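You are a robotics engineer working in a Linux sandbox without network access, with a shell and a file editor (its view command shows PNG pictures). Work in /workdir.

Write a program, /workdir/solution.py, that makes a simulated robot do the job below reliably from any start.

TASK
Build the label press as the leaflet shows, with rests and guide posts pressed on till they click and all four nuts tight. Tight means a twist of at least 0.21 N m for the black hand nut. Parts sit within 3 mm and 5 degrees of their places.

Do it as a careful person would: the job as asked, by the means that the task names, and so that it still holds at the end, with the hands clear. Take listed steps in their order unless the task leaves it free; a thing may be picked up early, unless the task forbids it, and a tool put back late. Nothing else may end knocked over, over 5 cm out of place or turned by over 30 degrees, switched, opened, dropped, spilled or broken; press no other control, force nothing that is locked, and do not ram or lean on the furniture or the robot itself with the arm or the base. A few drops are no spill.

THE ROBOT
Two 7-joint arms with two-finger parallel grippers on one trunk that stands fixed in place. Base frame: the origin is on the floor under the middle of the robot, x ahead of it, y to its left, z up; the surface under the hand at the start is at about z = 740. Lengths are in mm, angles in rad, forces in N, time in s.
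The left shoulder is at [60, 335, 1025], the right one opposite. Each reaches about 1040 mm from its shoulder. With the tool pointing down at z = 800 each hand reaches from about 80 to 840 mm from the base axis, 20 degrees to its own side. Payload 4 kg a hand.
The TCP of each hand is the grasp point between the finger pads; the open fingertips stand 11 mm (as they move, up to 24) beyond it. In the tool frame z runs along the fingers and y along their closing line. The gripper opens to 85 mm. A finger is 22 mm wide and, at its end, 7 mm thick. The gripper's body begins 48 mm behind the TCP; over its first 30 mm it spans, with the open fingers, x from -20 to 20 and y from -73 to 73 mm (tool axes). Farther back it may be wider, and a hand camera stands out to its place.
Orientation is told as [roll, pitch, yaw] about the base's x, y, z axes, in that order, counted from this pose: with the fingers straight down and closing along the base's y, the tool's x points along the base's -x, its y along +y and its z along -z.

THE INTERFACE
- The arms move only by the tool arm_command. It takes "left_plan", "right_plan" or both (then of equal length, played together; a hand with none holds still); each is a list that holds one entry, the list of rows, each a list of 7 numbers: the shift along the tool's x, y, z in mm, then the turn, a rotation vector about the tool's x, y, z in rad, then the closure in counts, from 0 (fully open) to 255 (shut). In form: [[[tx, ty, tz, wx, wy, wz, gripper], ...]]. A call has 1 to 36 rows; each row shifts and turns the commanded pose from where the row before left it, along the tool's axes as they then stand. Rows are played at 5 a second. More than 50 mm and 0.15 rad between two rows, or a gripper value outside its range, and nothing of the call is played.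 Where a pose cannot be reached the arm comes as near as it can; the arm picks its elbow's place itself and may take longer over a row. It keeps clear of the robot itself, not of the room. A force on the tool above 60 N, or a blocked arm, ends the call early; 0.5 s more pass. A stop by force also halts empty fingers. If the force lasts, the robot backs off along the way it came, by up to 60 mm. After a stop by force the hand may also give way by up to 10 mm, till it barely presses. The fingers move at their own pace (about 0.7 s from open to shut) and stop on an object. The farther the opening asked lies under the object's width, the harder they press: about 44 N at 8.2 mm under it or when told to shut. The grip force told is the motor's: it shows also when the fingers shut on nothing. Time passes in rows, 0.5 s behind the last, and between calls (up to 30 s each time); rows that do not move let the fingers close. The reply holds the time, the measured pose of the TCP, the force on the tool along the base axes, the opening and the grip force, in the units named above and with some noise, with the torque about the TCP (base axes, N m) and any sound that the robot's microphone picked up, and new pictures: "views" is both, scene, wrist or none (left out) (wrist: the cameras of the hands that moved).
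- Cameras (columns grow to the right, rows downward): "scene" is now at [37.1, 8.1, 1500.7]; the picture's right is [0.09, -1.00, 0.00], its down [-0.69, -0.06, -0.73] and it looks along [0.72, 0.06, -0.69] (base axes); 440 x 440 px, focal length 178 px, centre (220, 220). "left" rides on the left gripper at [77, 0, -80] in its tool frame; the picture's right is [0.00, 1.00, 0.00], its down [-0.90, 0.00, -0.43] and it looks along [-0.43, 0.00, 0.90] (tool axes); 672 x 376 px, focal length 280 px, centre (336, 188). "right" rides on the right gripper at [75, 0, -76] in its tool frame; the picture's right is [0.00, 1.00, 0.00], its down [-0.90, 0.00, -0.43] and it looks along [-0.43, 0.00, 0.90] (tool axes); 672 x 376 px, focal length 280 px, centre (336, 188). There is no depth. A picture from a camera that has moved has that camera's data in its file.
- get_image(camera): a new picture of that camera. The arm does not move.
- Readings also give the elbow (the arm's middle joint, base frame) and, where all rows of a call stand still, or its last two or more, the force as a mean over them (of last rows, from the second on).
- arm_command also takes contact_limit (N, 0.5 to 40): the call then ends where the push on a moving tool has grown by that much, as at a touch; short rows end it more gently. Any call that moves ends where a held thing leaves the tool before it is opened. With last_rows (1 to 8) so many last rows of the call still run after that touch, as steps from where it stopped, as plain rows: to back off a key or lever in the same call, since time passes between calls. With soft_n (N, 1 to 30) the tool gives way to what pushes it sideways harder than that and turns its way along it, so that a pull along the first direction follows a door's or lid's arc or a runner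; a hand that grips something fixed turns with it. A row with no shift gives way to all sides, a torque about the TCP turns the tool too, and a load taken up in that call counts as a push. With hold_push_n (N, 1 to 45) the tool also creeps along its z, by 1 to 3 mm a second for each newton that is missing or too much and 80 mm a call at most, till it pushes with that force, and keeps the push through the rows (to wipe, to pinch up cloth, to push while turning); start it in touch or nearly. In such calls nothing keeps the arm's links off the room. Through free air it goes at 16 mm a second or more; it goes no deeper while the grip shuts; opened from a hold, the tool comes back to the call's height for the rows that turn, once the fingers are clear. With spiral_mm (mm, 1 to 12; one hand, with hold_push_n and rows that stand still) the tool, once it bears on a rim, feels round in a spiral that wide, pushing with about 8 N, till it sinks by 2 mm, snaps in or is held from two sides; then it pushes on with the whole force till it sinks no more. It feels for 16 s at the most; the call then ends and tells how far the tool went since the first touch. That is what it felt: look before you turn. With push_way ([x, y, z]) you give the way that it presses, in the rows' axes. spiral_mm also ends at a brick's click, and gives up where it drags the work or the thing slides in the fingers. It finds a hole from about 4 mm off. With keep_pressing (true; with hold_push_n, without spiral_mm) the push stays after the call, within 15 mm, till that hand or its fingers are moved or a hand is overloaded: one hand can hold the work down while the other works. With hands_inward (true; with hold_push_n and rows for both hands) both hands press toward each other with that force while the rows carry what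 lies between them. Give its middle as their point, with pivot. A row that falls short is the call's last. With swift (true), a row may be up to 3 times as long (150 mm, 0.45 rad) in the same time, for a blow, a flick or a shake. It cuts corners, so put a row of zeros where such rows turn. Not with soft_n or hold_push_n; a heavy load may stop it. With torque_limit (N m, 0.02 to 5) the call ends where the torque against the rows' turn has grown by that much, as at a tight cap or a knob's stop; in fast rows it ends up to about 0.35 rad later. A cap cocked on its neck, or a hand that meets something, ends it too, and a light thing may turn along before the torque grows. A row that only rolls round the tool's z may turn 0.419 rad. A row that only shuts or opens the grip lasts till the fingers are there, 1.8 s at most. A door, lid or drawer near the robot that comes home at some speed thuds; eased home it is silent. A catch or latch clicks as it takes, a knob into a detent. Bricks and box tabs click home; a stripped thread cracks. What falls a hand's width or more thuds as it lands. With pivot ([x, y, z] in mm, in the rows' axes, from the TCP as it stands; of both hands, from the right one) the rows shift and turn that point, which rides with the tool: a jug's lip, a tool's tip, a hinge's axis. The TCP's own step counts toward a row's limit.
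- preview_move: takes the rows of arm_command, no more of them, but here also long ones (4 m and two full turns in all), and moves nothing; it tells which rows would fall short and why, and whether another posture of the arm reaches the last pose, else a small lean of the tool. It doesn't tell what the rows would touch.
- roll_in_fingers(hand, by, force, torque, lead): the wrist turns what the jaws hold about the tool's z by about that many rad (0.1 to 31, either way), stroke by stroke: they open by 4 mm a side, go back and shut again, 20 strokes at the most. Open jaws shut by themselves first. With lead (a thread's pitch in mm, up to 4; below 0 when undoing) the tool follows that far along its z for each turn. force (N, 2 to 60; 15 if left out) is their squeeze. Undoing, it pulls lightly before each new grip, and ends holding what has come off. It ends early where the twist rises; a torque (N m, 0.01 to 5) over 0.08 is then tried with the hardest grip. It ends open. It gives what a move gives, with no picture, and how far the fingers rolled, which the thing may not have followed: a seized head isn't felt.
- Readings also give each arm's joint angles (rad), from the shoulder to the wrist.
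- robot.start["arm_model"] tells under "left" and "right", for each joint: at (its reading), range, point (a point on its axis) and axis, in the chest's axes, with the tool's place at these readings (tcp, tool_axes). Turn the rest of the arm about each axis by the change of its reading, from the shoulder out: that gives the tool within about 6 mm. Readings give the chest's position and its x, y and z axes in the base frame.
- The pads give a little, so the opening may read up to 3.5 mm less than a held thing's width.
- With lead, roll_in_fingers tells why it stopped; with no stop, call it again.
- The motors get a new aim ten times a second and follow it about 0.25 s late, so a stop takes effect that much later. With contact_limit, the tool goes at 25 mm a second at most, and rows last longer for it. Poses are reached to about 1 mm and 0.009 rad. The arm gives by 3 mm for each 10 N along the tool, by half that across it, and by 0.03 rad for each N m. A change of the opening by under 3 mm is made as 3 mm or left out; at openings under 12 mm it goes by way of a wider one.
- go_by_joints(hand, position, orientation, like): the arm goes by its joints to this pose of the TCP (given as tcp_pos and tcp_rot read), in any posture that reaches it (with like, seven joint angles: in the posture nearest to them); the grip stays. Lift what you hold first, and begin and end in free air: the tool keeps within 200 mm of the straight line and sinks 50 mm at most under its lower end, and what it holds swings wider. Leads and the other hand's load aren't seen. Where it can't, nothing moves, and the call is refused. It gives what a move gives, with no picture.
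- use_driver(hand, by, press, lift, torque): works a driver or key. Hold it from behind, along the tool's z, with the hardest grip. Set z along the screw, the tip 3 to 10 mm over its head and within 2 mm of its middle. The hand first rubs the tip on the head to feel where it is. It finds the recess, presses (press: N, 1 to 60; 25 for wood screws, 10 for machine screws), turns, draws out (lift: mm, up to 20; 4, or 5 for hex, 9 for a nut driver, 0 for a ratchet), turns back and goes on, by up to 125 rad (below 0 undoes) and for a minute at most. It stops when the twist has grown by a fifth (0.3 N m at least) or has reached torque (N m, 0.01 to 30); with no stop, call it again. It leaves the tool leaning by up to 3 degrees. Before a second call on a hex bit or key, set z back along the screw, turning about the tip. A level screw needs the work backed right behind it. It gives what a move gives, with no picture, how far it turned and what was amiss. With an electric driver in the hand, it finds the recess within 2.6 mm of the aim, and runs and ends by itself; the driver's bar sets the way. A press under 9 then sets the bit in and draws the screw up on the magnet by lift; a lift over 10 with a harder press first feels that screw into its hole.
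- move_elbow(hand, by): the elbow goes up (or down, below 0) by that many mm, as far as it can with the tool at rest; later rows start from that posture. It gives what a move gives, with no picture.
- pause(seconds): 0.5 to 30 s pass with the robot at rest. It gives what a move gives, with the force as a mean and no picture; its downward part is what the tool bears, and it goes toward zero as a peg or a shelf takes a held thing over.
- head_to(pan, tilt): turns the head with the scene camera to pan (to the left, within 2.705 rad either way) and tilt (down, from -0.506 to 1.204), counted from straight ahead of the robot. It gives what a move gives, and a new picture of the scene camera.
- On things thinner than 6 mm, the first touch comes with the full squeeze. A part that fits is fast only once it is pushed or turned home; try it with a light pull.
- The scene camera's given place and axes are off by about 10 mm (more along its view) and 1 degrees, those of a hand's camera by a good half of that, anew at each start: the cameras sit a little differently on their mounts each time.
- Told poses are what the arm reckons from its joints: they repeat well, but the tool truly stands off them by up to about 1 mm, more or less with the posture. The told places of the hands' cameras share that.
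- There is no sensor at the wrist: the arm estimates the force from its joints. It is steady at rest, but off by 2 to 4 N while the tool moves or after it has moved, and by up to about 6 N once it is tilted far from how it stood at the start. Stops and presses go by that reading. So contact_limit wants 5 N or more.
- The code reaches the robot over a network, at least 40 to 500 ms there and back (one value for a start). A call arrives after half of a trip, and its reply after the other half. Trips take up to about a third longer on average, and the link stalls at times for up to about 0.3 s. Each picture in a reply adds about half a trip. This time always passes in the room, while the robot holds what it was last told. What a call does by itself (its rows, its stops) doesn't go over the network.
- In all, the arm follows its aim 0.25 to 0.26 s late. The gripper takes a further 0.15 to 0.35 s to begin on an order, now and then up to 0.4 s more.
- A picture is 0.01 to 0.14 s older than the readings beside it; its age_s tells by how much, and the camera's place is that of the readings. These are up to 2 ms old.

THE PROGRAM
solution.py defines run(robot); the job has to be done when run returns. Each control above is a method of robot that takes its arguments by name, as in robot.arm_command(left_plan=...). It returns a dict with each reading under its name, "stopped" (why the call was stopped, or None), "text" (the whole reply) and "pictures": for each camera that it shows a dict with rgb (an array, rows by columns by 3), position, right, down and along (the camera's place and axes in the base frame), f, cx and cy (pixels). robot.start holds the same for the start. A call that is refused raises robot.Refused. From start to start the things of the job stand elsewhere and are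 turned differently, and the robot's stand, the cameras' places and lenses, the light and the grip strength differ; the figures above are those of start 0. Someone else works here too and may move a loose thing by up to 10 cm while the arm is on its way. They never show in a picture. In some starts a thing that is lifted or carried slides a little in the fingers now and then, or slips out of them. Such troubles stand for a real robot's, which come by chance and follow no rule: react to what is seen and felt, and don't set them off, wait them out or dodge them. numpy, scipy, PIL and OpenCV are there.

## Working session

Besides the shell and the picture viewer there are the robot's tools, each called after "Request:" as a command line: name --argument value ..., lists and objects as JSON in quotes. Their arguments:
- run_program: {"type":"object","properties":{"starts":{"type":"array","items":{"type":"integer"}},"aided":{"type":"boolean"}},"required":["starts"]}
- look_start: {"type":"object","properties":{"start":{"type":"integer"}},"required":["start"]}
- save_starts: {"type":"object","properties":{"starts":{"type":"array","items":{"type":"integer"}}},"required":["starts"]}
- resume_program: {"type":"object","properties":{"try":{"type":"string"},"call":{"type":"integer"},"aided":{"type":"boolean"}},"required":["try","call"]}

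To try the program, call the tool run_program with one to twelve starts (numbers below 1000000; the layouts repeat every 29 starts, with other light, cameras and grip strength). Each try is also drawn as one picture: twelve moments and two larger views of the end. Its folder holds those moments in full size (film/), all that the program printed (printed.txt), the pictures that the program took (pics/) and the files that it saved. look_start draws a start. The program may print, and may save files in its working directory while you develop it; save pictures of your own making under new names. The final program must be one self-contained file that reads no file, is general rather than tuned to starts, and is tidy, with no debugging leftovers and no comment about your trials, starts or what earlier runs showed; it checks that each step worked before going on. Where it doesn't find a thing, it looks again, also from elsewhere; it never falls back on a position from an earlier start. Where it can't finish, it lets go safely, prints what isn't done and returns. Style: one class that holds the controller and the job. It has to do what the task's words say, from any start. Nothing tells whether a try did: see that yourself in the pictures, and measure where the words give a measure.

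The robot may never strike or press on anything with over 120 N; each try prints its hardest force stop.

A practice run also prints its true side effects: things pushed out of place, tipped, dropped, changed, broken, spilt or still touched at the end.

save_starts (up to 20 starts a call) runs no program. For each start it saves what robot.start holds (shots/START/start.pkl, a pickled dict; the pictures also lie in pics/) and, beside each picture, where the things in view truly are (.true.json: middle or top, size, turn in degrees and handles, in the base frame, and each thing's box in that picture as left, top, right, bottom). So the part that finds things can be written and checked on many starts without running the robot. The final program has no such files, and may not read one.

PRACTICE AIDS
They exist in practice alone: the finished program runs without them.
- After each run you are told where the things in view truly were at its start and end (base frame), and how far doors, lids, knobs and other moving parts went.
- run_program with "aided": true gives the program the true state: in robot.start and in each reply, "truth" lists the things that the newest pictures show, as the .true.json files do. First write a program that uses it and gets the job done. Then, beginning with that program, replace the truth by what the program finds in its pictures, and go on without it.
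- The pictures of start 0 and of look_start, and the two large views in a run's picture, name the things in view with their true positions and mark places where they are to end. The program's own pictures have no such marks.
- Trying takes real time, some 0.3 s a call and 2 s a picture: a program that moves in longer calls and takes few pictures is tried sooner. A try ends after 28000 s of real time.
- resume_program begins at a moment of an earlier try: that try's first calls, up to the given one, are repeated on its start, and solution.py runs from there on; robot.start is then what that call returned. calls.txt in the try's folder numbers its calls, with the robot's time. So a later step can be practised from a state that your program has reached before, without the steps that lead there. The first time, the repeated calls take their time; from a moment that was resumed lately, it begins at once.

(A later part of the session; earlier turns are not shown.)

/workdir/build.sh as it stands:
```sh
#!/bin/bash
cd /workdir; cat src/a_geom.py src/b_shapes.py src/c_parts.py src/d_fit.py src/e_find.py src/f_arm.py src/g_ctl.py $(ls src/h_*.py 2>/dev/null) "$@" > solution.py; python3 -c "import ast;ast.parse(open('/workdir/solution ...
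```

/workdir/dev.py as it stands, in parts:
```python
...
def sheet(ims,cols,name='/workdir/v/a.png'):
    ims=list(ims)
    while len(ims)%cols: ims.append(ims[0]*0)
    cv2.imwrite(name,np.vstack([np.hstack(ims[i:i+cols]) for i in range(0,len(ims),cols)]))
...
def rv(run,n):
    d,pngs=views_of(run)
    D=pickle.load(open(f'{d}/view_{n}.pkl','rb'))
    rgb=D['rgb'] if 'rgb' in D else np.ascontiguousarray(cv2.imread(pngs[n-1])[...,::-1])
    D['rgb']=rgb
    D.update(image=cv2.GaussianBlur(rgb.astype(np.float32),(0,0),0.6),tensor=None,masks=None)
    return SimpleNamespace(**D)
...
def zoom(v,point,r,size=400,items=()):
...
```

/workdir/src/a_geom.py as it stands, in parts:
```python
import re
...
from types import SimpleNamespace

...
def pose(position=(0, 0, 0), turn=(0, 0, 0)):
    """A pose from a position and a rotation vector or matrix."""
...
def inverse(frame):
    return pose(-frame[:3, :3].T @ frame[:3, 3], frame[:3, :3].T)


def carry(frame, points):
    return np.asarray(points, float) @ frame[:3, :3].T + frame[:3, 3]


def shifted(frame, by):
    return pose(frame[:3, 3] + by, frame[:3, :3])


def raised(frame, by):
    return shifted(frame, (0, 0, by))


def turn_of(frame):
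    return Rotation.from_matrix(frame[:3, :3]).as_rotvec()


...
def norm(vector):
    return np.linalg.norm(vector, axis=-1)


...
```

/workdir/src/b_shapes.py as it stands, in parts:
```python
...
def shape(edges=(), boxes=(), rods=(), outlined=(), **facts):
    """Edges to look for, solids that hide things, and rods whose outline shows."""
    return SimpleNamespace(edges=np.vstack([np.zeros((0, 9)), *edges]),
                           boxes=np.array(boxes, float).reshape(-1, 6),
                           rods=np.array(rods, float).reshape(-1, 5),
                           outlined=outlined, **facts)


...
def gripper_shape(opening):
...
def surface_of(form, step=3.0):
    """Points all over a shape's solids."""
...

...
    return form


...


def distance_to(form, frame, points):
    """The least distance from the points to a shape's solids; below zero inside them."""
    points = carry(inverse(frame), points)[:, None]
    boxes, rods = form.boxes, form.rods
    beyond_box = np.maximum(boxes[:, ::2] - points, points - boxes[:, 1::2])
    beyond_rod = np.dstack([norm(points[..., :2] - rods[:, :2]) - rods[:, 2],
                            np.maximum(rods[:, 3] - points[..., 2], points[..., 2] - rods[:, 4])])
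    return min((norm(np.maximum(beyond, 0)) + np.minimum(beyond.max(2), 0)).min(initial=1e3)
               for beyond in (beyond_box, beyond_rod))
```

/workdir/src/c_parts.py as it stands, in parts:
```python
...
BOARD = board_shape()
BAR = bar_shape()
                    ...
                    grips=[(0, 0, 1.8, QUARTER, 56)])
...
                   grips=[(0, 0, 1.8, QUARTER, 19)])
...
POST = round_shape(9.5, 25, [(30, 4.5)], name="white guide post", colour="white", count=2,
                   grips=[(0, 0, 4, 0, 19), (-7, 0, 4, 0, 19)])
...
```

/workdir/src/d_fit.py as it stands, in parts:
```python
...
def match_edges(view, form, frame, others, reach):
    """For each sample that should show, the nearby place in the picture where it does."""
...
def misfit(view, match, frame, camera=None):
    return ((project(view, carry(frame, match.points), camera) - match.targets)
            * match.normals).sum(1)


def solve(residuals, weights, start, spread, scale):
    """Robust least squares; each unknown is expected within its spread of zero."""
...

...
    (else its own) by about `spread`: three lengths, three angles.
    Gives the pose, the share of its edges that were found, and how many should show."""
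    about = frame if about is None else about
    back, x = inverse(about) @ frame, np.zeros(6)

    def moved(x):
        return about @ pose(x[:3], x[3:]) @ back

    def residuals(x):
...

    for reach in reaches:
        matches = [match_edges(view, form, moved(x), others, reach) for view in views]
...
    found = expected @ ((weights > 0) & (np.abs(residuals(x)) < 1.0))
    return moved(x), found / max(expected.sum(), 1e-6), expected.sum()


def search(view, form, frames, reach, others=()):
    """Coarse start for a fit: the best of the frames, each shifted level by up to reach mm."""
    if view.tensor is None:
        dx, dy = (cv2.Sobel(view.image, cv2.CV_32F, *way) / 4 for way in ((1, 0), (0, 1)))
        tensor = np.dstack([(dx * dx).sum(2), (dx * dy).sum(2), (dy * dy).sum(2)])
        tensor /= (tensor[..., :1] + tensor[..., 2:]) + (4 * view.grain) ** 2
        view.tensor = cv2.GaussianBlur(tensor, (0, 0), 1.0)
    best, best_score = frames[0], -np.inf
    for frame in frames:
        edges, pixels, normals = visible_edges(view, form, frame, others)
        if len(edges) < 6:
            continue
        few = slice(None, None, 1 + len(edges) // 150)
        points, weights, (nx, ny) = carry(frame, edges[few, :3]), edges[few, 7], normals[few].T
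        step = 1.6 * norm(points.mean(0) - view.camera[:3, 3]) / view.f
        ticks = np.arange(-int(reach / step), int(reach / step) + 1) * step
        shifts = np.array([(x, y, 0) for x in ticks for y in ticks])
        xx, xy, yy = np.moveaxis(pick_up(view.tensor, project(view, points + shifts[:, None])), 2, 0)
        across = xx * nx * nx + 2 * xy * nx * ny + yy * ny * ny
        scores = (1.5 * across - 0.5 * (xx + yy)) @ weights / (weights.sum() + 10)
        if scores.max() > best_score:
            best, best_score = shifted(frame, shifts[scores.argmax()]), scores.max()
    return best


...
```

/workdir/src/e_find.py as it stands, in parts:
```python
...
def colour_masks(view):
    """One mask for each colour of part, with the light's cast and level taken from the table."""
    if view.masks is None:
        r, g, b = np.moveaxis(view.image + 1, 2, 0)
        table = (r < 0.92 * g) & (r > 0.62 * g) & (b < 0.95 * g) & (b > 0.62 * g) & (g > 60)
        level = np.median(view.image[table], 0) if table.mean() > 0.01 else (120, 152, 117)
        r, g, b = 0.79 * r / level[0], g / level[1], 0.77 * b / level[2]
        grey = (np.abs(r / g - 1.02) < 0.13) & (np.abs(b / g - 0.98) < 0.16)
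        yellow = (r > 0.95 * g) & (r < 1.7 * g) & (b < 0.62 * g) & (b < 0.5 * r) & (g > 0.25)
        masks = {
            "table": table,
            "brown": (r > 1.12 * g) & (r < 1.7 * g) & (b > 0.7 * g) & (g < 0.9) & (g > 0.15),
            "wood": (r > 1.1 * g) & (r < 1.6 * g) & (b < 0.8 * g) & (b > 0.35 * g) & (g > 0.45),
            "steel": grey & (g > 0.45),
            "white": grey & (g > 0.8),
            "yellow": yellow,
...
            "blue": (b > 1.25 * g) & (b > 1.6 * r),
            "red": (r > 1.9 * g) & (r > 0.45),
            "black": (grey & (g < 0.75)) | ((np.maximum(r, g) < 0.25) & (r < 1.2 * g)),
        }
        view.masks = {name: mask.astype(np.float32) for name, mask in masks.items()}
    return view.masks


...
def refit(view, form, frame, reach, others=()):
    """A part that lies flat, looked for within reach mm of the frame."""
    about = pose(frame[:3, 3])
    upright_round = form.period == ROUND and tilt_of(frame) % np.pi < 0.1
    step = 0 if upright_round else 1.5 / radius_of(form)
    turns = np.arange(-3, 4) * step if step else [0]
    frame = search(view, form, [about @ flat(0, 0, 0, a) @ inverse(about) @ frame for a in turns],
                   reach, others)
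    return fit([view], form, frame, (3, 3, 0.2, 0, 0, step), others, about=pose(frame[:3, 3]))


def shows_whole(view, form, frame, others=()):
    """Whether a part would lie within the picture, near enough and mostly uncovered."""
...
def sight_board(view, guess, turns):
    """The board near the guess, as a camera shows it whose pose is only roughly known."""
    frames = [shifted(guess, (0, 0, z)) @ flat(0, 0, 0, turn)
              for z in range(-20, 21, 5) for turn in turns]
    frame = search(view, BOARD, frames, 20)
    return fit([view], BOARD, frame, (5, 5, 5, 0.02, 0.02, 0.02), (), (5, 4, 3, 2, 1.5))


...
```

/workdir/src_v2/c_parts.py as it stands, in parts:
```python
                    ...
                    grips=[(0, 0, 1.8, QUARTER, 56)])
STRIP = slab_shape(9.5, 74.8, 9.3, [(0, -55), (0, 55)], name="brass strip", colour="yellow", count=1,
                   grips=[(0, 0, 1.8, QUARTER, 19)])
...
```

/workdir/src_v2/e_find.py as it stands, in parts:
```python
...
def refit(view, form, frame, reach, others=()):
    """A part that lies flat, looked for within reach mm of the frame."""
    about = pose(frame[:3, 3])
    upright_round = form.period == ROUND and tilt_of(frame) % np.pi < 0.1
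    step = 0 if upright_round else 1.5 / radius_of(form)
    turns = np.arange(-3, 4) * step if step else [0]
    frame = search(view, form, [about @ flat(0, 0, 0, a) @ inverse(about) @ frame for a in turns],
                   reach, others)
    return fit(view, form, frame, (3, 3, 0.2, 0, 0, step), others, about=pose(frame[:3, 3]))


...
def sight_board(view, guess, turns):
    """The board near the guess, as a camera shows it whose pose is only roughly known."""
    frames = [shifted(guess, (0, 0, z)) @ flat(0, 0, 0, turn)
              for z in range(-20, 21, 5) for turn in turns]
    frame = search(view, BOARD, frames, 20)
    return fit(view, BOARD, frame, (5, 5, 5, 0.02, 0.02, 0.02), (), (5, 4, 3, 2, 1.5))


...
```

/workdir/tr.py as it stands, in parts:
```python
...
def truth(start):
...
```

```bash
cd /workdir && cp -r src src_v2 && python3 - <<'EOF'
p='src/a_geom.py'; s=open(p).read()
s=s.replace('''def turn_of(frame):''','''def raised(frame, by):
    return shifted(frame, (0, 0, by))


def turn_of(frame):''')
open(p,'w').write(s)

p='src/b_shapes.py'; s=open(p).read()
s=s.replace('''def distance_to(form, frame, points):''','''@lru_cache(None)
def hand_shape(opening):
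    """The gripper with its camera and the wrist."""
    form = shape(boxes=[*gripper_shape(opening).boxes,
                        (36, 100, -65, 65, -115, -65), (-45, 45, -45, 45, -310, -140)])
    surface_of(form, 8.0)
    return form


def lowest(form, frame):
    return carry(frame, surface_of(form))[:, 2].min()


def distance_to(form, frame, points):''')
open(p,'w').write(s)
p='src/a_geom.py'; s=open(p).read(); s=s.replace('import re\n','import re\nfrom functools import lru_cache\n'); open(p,'w').write(s)

p='src/d_fit.py'; s=open(p).read()
a=s.index('def fit('); b=s.index('def search(')
s=s[:a]+'''def fit(views, form, frame, spread, others=(), reaches=(4, 3, 2, 1.5), about=None):
    """Moves a shape onto its edges in the views. It shifts and turns in the frame `about`
    (else its own) by about `spread`: three lengths, three angles.
    Gives the pose, the share of its edges that were found, and how many should show."""
    about = frame if about is None else about
    back, x = inverse(about) @ frame, np.zeros(6)

    def moved(x):
        return about @ pose(x[:3], x[3:]) @ back

    def residuals(x):
        return np.concatenate([misfit(view, match, moved(x)) for view, match in zip(views, matches)])

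    for reach in reaches:
        matches = [match_edges(view, form, moved(x), others, reach) for view in views]
        weights = np.concatenate([match.weights for match in matches])
        x = solve(residuals, weights, x, np.maximum(spread, 1e-4), max(0.8, reach / 2))
    expected = np.concatenate([match.expected for match in matches])
    found = expected @ ((weights > 0) & (np.abs(residuals(x)) < 1.0))
    return moved(x), found / max(expected.sum(), 1e-6), expected.sum()


'''+s[b:]
open(p,'w').write(s)

p='src/e_find.py'; s=open(p).read()
s=s.replace('fit(view, form, frame, (3, 3, 0.2','fit([view], form, frame, (3, 3, 0.2').replace('fit(view, BOARD','fit([view], BOARD')
s=s.replace('''            "yellow": yellow,
''','''            "yellow": yellow,
            "brass": yellow | ((r > 0.9 * g) & (b < 1.1 * g) & (g > 0.9)),
''')
open(p,'w').write(s)
p='src/c_parts.py'; s=open(p).read()
s=s.replace('name="brass strip", colour="yellow"','name="brass strip", colour="brass"')
open(p,'w').write(s)
p='src/f_arm.py'; s=open(p).read()
s=s.replace('''def raised(frame, by):
    return shifted(frame, (0, 0, by))


''','')
open(p,'w').write(s)
EOF
cat > m18.py <<'EOF'
from tr import *
ims=[]
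for s,n in ((1,16),(5,16),(4,16),(11,16)):
    v=rv(f'016_start{s}',n); F=[F for f,F in truth(s) if f is BAR][0]
    G,sh,_=refit(v,BAR,F,5); print(s,sh)
    for y in (112,-112): ims.append(zoom(v,carry(G,(0,y*.9,5)),40,330,[(BAR,G)]))
for s,n in ((5,6),(7,7),(4,14),(10,15)):
    v=rv(f'016_start{s}',n)
    Fs=[F for f,F in truth(s) if f is POST and shows_whole(v,f,F)]
    F=max(Fs,key=lambda F:norm((F-v.camera)[:2,3]))
    G,sh,_=refit(v,POST,F,5); ims.append(zoom(v,carry(G,(0,0,15)),32,330,[(POST,G)]))
sheet(ims,4)
EOF
python3 m18.py
```

```text
1 0.9
5 0.9
4 0.8975
11 0.91
```

View /workdir/v/a.png

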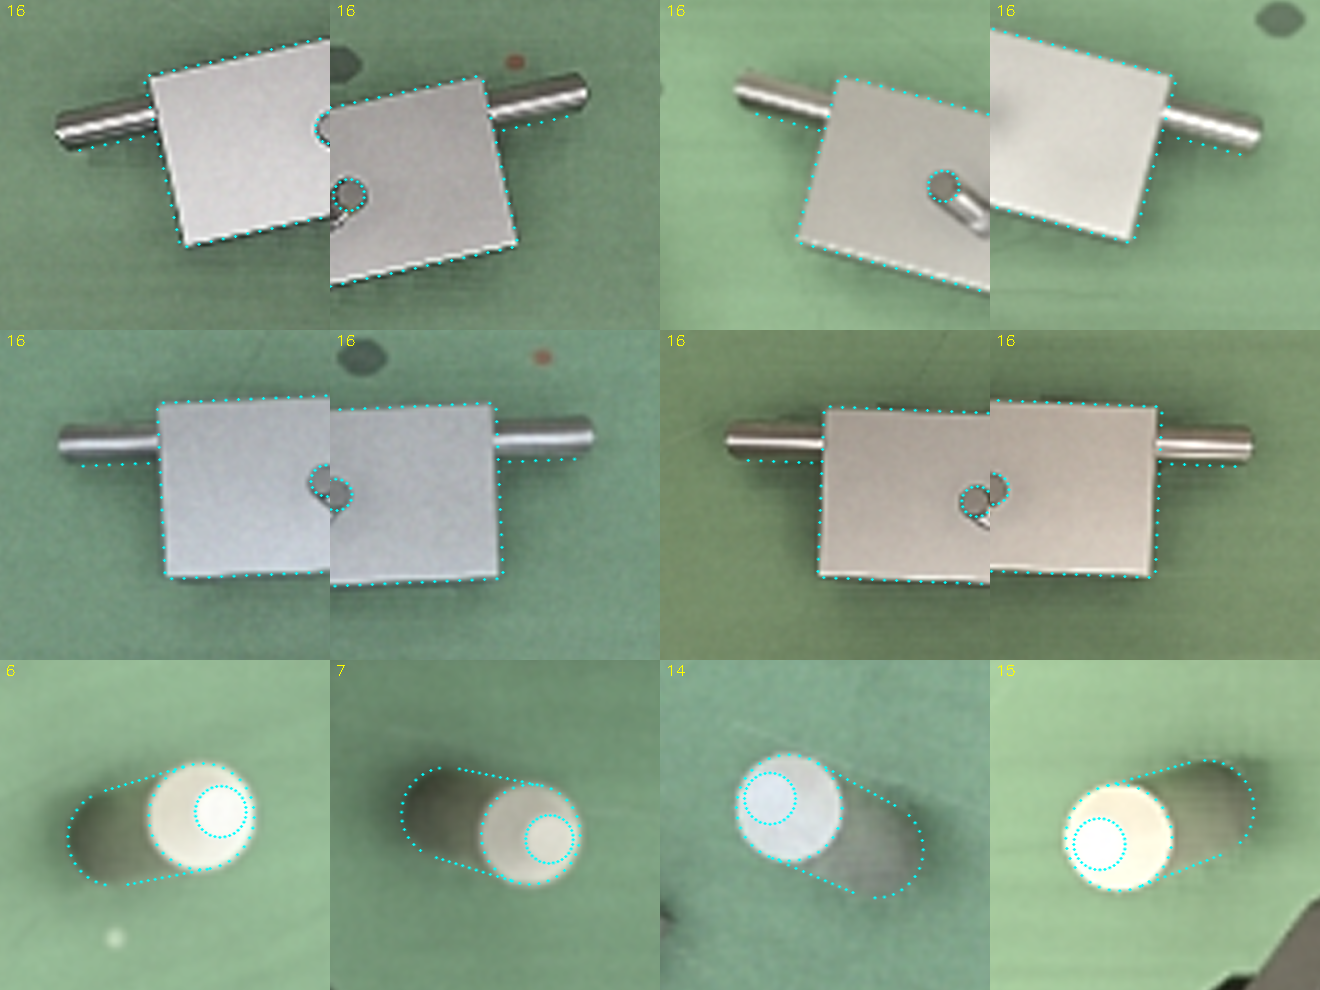

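```bash
cd /workdir && wc -l src/* && cat build.sh && cat src/a_geom.py src/b_shapes.py src/c_parts.py
```

```text
   71 src/a_geom.py
  140 src/b_shapes.py
  107 src/c_parts.py
  164 src/d_fit.py
  151 src/e_find.py
   89 src/f_arm.py
  109 src/g_ctl.py
   90 src/h_1_look.py
  174 src/h_2_hands.py
  139 src/h_3_job.py
 1234 total
#!/bin/bash
cd /workdir; cat src/a_geom.py src/b_shapes.py src/c_parts.py src/d_fit.py src/e_find.py src/f_arm.py src/g_ctl.py $(ls src/h_*.py 2>/dev/null) "$@" > solution.py; python3 -c "import ast;ast.parse(open('/workdir/solution.py').read())"
import re
from functools import lru_cache
from types import SimpleNamespace

import cv2
import numpy as np
from scipy.spatial.transform import Rotation

rad = np.radians


# ---------------------------------------------------------------- poses (4 x 4, mm)

def pose(position=(0, 0, 0), turn=(0, 0, 0)):
    """A pose from a position and a rotation vector or matrix."""
    result = np.eye(4)
    turn = np.asarray(turn, float)
    result[:3, :3] = turn if turn.ndim == 2 else cv2.Rodrigues(turn)[0]
    result[:3, 3] = position
    return result


def flat(x, y, z, yaw=0.0):
    return pose((x, y, z), (0, 0, yaw))


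def inverse(frame):
    return pose(-frame[:3, :3].T @ frame[:3, 3], frame[:3, :3].T)


def carry(frame, points):
    return np.asarray(points, float) @ frame[:3, :3].T + frame[:3, 3]


def shifted(frame, by):
    return pose(frame[:3, 3] + by, frame[:3, :3])


def raised(frame, by):
    return shifted(frame, (0, 0, by))


def turn_of(frame):
    return Rotation.from_matrix(frame[:3, :3]).as_rotvec()


def yaw_of(frame):
    return np.arctan2(frame[1, 0] - frame[0, 1], frame[0, 0] + frame[1, 1])


def tilt_of(frame):
    return np.arccos(np.clip(frame[2, 2], -1, 1))


def wrap(angle, period=2 * np.pi):
    return (angle + period / 2) % period - period / 2


def norm(vector):
    return np.linalg.norm(vector, axis=-1)


def alike(a, b, distance, angle):
    return norm((a - b)[:3, 3]) < distance and norm(turn_of(inverse(a) @ b)) < angle


def tool_pose(position, heading, lean):
    """The fingers lean from straight down toward the heading; the camera is on top."""
    return flat(*position, heading) @ pose(turn=(0, -lean, 0)) @ pose(turn=(np.pi, 0, 0))


# ---------------------------------------------------------------- shapes
# An edge sample is a row [x, y, z, tangent (3), painted, weight, wall], where wall is how far
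# along z its twin edge lies. Boxes are (x0, x1, y0, y1, z0, z1), rods (x, y, radius, z0, z1).

def line(a, b, weight=1.0, painted=False, wall=0.0, step=3.0):
    a, b = np.array(a, float), np.array(b, float)
    count = max(2, int(norm(b - a) / step + 0.37))
    points = a + np.outer((np.arange(count) + 0.5) / count, b - a)
    return np.c_[points, np.tile([*(b - a) / norm(b - a), painted, weight, wall], (count, 1))]


def circle(x, y, z, radius, weight=1.0, painted=False, wall=0.0, count=24):
    angle = np.arange(count) * 2 * np.pi / count
    c, s, one = np.cos(angle), np.sin(angle), np.ones(count)
    return np.c_[x + radius * c, y + radius * s, z * one, -s, c, 0 * one,
                 painted * one, weight * one, wall * one]


def rectangle(x0, x1, y0, y1, z, **style):
    corners = [(x0, y0, z), (x1, y0, z), (x1, y1, z), (x0, y1, z)]
    return np.vstack([line(corners[i - 1], corners[i], **style) for i in range(4)])


def uprights(x0, x1, y0, y1, z0, z1, **style):
    return np.vstack([line((x, y, z0), (x, y, z1), **style) for x in (x0, x1) for y in (y0, y1)])


def shape(edges=(), boxes=(), rods=(), outlined=(), **facts):
    """Edges to look for, solids that hide things, and rods whose outline shows."""
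    return SimpleNamespace(edges=np.vstack([np.zeros((0, 9)), *edges]),
                           boxes=np.array(boxes, float).reshape(-1, 6),
                           rods=np.array(rods, float).reshape(-1, 5),
                           outlined=outlined, **facts)


def merged(members):
    """One shape from (shape, shift) members."""
    def moved(rods, by):
        return np.reshape(rods, (-1, 5)) + (by[0], by[1], 0, by[2], by[2])

    return shape([form.edges + (*by, 0, 0, 0, 0, 0, 0) for form, by in members],
                 np.vstack([form.boxes + np.repeat(by, 2) for form, by in members]),
                 np.vstack([moved(form.rods, by) for form, by in members]),
                 np.vstack([moved(form.outlined, by) for form, by in members]))


def edges_from(form, eye):
    """The edge samples of a shape, with the outlines of its rods as seen from eye."""
    found = [form.edges]
    for x, y, radius, z0, z1 in form.outlined:
        away = max(np.hypot(eye[0] - x, eye[1] - y), radius + 1e-3)
        for side in (-1, 1):
            angle = np.arctan2(eye[1] - y, eye[0] - x) + side * np.arccos(radius / away)
            at = (x + radius * np.cos(angle), y + radius * np.sin(angle))
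            found.append(line((*at, z0), (*at, z1), step=2.0))
    return np.vstack(found)


def hidden(form, points, eye, slack=0.25):
    """Which points (in the shape's frame) the shape's solids hide from the eye."""
    way = eye - points
    way = np.where(np.abs(way) < 1e-6, 1e-6, way)[:, None]
    points = points[:, None]
    result = np.zeros(len(points), bool)
    if len(form.boxes):
        a = (form.boxes[:, ::2] + slack - points) / way
        b = (form.boxes[:, 1::2] - slack - points) / way
        enter, leave = np.minimum(a, b).max(2), np.maximum(a, b).min(2)
        result |= (np.maximum(enter, 0) < np.minimum(leave, 1)).any(1)
    if len(form.rods):
        offset = points[..., :2] - form.rods[:, :2]
        a = (way[..., :2] ** 2).sum(2)
        b = (offset * way[..., :2]).sum(2)
        root = np.sqrt(np.maximum(b * b - a * ((offset ** 2).sum(2)
                                               - (form.rods[:, 2] - slack) ** 2), 0))
        low = (form.rods[:, 3] + slack - points[..., 2]) / way[..., 2]
        high = (form.rods[:, 4] - slack - points[..., 2]) / way[..., 2]
        enter = np.maximum((-b - root) / a, np.minimum(low, high))
        leave = np.minimum((-b + root) / a, np.maximum(low, high))
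        result |= (np.maximum(enter, 0) < np.minimum(leave, 1)).any(1)
    return result


def fingertip(opening):
    """How far the fingertips stand beyond the TCP."""
    return 11.0 + np.sqrt(57.15 ** 2 - (opening / 2 - 4.9) ** 2) - 43.05


def gripper_shape(opening):
    tip, half = fingertip(opening), opening / 2
    boxes = [(-36, 36, -40, 40, -140, -80)]
    for x, inner, outer, z0, z1 in ((11, half, half + 7, tip - 38, tip),
                                    (8, half + 7, half + 12, tip - 44, tip - 18),
                                    (10, half + 1, half + 18, tip - 52, tip - 36),
                                    (14, half + 6, half + 29, tip - 62, tip - 49),
                                    (20, half, min(half + 40, 73), -80, tip - 60)):
        boxes += [(-x, x, inner, outer, z0, z1), (-x, x, -outer, -inner, z0, z1)]
    return shape(boxes=boxes)


def surface_of(form, step=3.0):
    """Points all over a shape's solids."""
    if not hasattr(form, "surface"):
        points = []
        for box in form.boxes:
            ticks = [np.linspace(a, b, int((b - a) / step) + 2) for a, b in box.reshape(3, 2)]
            grid = np.stack(np.meshgrid(*ticks), -1).reshape(-1, 3)
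            points.append(grid[((grid == box[::2]) | (grid == box[1::2])).any(1)])
        for x, y, radius, z0, z1 in form.rods:
            rings = [(z, radius) for z in np.linspace(z0, z1, int((z1 - z0) / step) + 2)]
            rings += [(z, r) for z in (z0, z1) for r in np.arange(1, radius, step)]
            points += [circle(x, y, z, r, count=int(2 * r) + 4)[:, :3] for z, r in rings]
        form.surface = np.vstack(points)
    return form.surface


@lru_cache(None)
def hand_shape(opening):
    """The gripper with its camera and the wrist."""
    form = shape(boxes=[*gripper_shape(opening).boxes,
                        (36, 100, -65, 65, -115, -65), (-45, 45, -45, 45, -310, -140)])
    surface_of(form, 8.0)
    return form


def lowest(form, frame):
    return carry(frame, surface_of(form))[:, 2].min()


def distance_to(form, frame, points):
    """The least distance from the points to a shape's solids; below zero inside them."""
    points = carry(inverse(frame), points)[:, None]
    boxes, rods = form.boxes, form.rods
    beyond_box = np.maximum(boxes[:, ::2] - points, points - boxes[:, 1::2])
    beyond_rod = np.dstack([norm(points[..., :2] - rods[:, :2]) - rods[:, 2],
                            np.maximum(rods[:, 3] - points[..., 2], points[..., 2] - rods[:, 4])])
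    return min((norm(np.maximum(beyond, 0)) + np.minimum(beyond.max(2), 0)).min(initial=1e3)
               for beyond in (beyond_box, beyond_rod))


# ---------------------------------------------------------------- the press and its parts
# Each part's frame: x toward the back of the press, y to the left, z up from its underside.
# The board's frame lies in its top face. A grip is (x, y, z of the fingers' lowest corner,
# heading, width); "period" is the turn about z after which a part is the same again.

TABLE = 740.0
BOARD_TOP = TABLE + 25.5
TABLE_AREA = (510.0, 1000.0, -645.0, 645.0)
QUARTER = np.pi / 2
ROUND = rad(15)


def board_shape():
    edges = [rectangle(-119.6, 119.6, -134.6, 134.6, 0, wall=-25.5, step=6),
             rectangle(-119.6, 119.6, -134.6, 134.6, -25.5, weight=0.5, wall=25.5, step=6),
             rectangle(-60.5, 0.5, -52.5, 52.5, 0, painted=True),
             rectangle(53, 63, -80, 80, 14, weight=0.5)]
    rods = []
    for side in (-1, 1):
        edges += [circle(-95, side * 60, 0, 11.3, painted=True),
                  circle(-70, side * 105.5, 0, 11.3, painted=True)]
        for x, y, radius, height in ((-30, 35, 4, 6.5), (-95, 60, 4, 6.5), (-70, 105.5, 5, 14),
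                                     (64, 112, 4, 31.5), (106, 112, 4, 45.5)):
            rods.append((x, side * y, radius, 0, height))
            edges.append(circle(x, side * y, height, radius - 0.5, weight=0.3, count=12))
    boxes = [(-120, 120, -135, 135, TABLE - BOARD_TOP, 0), (53, 63, -80, 80, 0, 14)]
    return shape(edges, boxes, rods, name="press board", colour="brown", count=1,
                 face=0.0, period=2 * np.pi)


def slab_shape(x, y, height, holes, groove=None, **facts):
    """A block with two through holes; groove is the level of the face that has one."""
    edges = [uprights(-x, x, -y, y, 0, height, weight=0.4)]
    for z in (0, height):
        spans = ((-x, -5.2), (5.2, x)) if z == groove else ((-x, x),)
        edges += [rectangle(*span, -y, y, z, wall=height - 2 * z, step=2.5) for span in spans]
        edges += [circle(*hole, z, 4.5, wall=height - 2 * z) for hole in holes]
    return shape(edges, [(-x, x, -y, y, 0, height)], face=height, period=np.pi, **facts)


def round_shape(radius, height, circles=(), **facts):
    edges = [circle(0, 0, z, radius, wall=height - 2 * z, count=32) for z in (0, height)]
    edges += [circle(0, 0, z, r, count=32) for z, r in circles]
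    rods = [(0, 0, radius, 0, height)]
    return shape(edges, rods=rods + [(0, 0, r, height, z) for z, r in circles if z > height],
                 outlined=rods, face=height, period=ROUND, **facts)


def bar_shape():
    edges = [rectangle(-21, 21, -100, 100, 10)]
    boxes, rods = [(-21, 21, -100, 100, 0, 10), (8, 16, -124, 124, 1, 9)], []
    for side in (-1, 1):
        edges += [circle(-5, side * 55, 36, 3.4, count=16)]
        edges += [line((x, side * 103, 5), (x, side * 122, 5), weight=0.5) for x in (8, 16)]
        rods.append((-5, side * 55, 4, 10, 36))
    grips = [(-5, side * 55, 12.5, heading, 8) for side in (-1, 1) for heading in (0, np.pi)]
    return shape(edges, boxes, rods, name="hinge bar", colour="steel", count=1, face=10.0,
                 period=2 * np.pi, grips=grips)


def screen_shape():
    edges = [rectangle(-75.7, 75.7, -95, 95, 17, step=5), rectangle(-56, 56, -75, 75, 17, step=5),
             rectangle(60.3, 109.9, -74.7, 74.7, 17.8, step=5)]
    edges += [circle(95.9, side * 55, 17.8, 4.5) for side in (-1, 1)]
    wood = [(-75.7, -56, -95, 95, 0, 17), (56, 75.7, -95, 95, 0, 17),
            (-75.7, 75.7, 75, 95, 0, 17), (-75.7, 75.7, -95, -75, 0, 17)]
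    grips = [(25, side * 85, 3.5, heading, 20) for side in (-1, 1) for heading in (0, np.pi)]
    boxes = wood + [(60.3, 109.9, -75, 75, 15, 17.8), (-56, 56, -75, 75, -0.2, 0.4)]
    return shape(edges, boxes, name="printing screen", colour="wood", coloured=shape(boxes=wood),
                 count=1, face=17.0, period=2 * np.pi, grips=grips)


BOARD = board_shape()
BAR = bar_shape()
SCREEN = screen_shape()
PLATEN = slab_shape(28, 50, 9, [(0, -35), (0, 35)], name="white platen", colour="white", count=1,
                    grips=[(0, 0, 1.8, QUARTER, 56)])
STRIP = slab_shape(9.5, 74.8, 9.3, [(0, -55), (0, 55)], name="brass strip", colour="brass", count=1,
                   grips=[(0, 0, 1.8, QUARTER, 19)])
BLOCK = slab_shape(33, 11, 20, [(-21, 0), (21, 0)], groove=20, name="blue bearing block",
                   colour="blue", count=2, grips=[(-3, 0, 2.5, 0, 22), (0, 0, 2.5, QUARTER, 66)])
TOP = slab_shape(33, 11, 14, [(-21, 0), (21, 0)], groove=0, name="yellow bearing top",
                 colour="yellow", count=2, grips=[(19, 0, 2, 0, 22), (0, 0, 2, QUARTER, 66)])
REST = round_shape(9, 11.3, name="red rubber rest", colour="red", count=2,
                   grips=[(0, 0, 2, 0, 18)])
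POST = round_shape(9.5, 25, [(30, 4.5)], name="white guide post", colour="white", count=2,
                   grips=[(0, 0, 4, 0, 19), (-7, 0, 4, 0, 19)])
NUT = round_shape(14.8, 15, [(15, 7.5), (15, 4.3)], name="black hand nut", colour="black", count=4,
                  grips=[(0, 0, 3, 0, 29.5)])
PARTS = (SCREEN, BAR, PLATEN, STRIP, BLOCK, TOP, NUT, POST, REST)

# The leaflet's steps: the part, its place on the board, and the height over that place at
# which it first meets its pins or studs.
STEPS = (
    (PLATEN, (-30, 0, 0), 6.5),
    (REST, (-95, 60, 0), 6.5), (REST, (-95, -60, 0), 6.5),
    (POST, (-70, 105.5, 0), 14), (POST, (-70, -105.5, 0), 14),
    (BLOCK, (85, 112, 0), 45.5), (BLOCK, (85, -112, 0), 45.5),
    (BAR, (73, 0, 14), 8),
    (TOP, (85, 112, 20), 25.5), (TOP, (85, -112, 20), 25.5),
    (NUT, (106, -112, 34), 11.5), (NUT, (106, 112, 34), 11.5),
    (SCREEN, (-27.9, 0, 12.3), 26),
    (STRIP, (68, 0, 30), 20.5),
    (NUT, (68, -55, 39.5), 11.5), (NUT, (68, 55, 39.5), 11.5),
)
```

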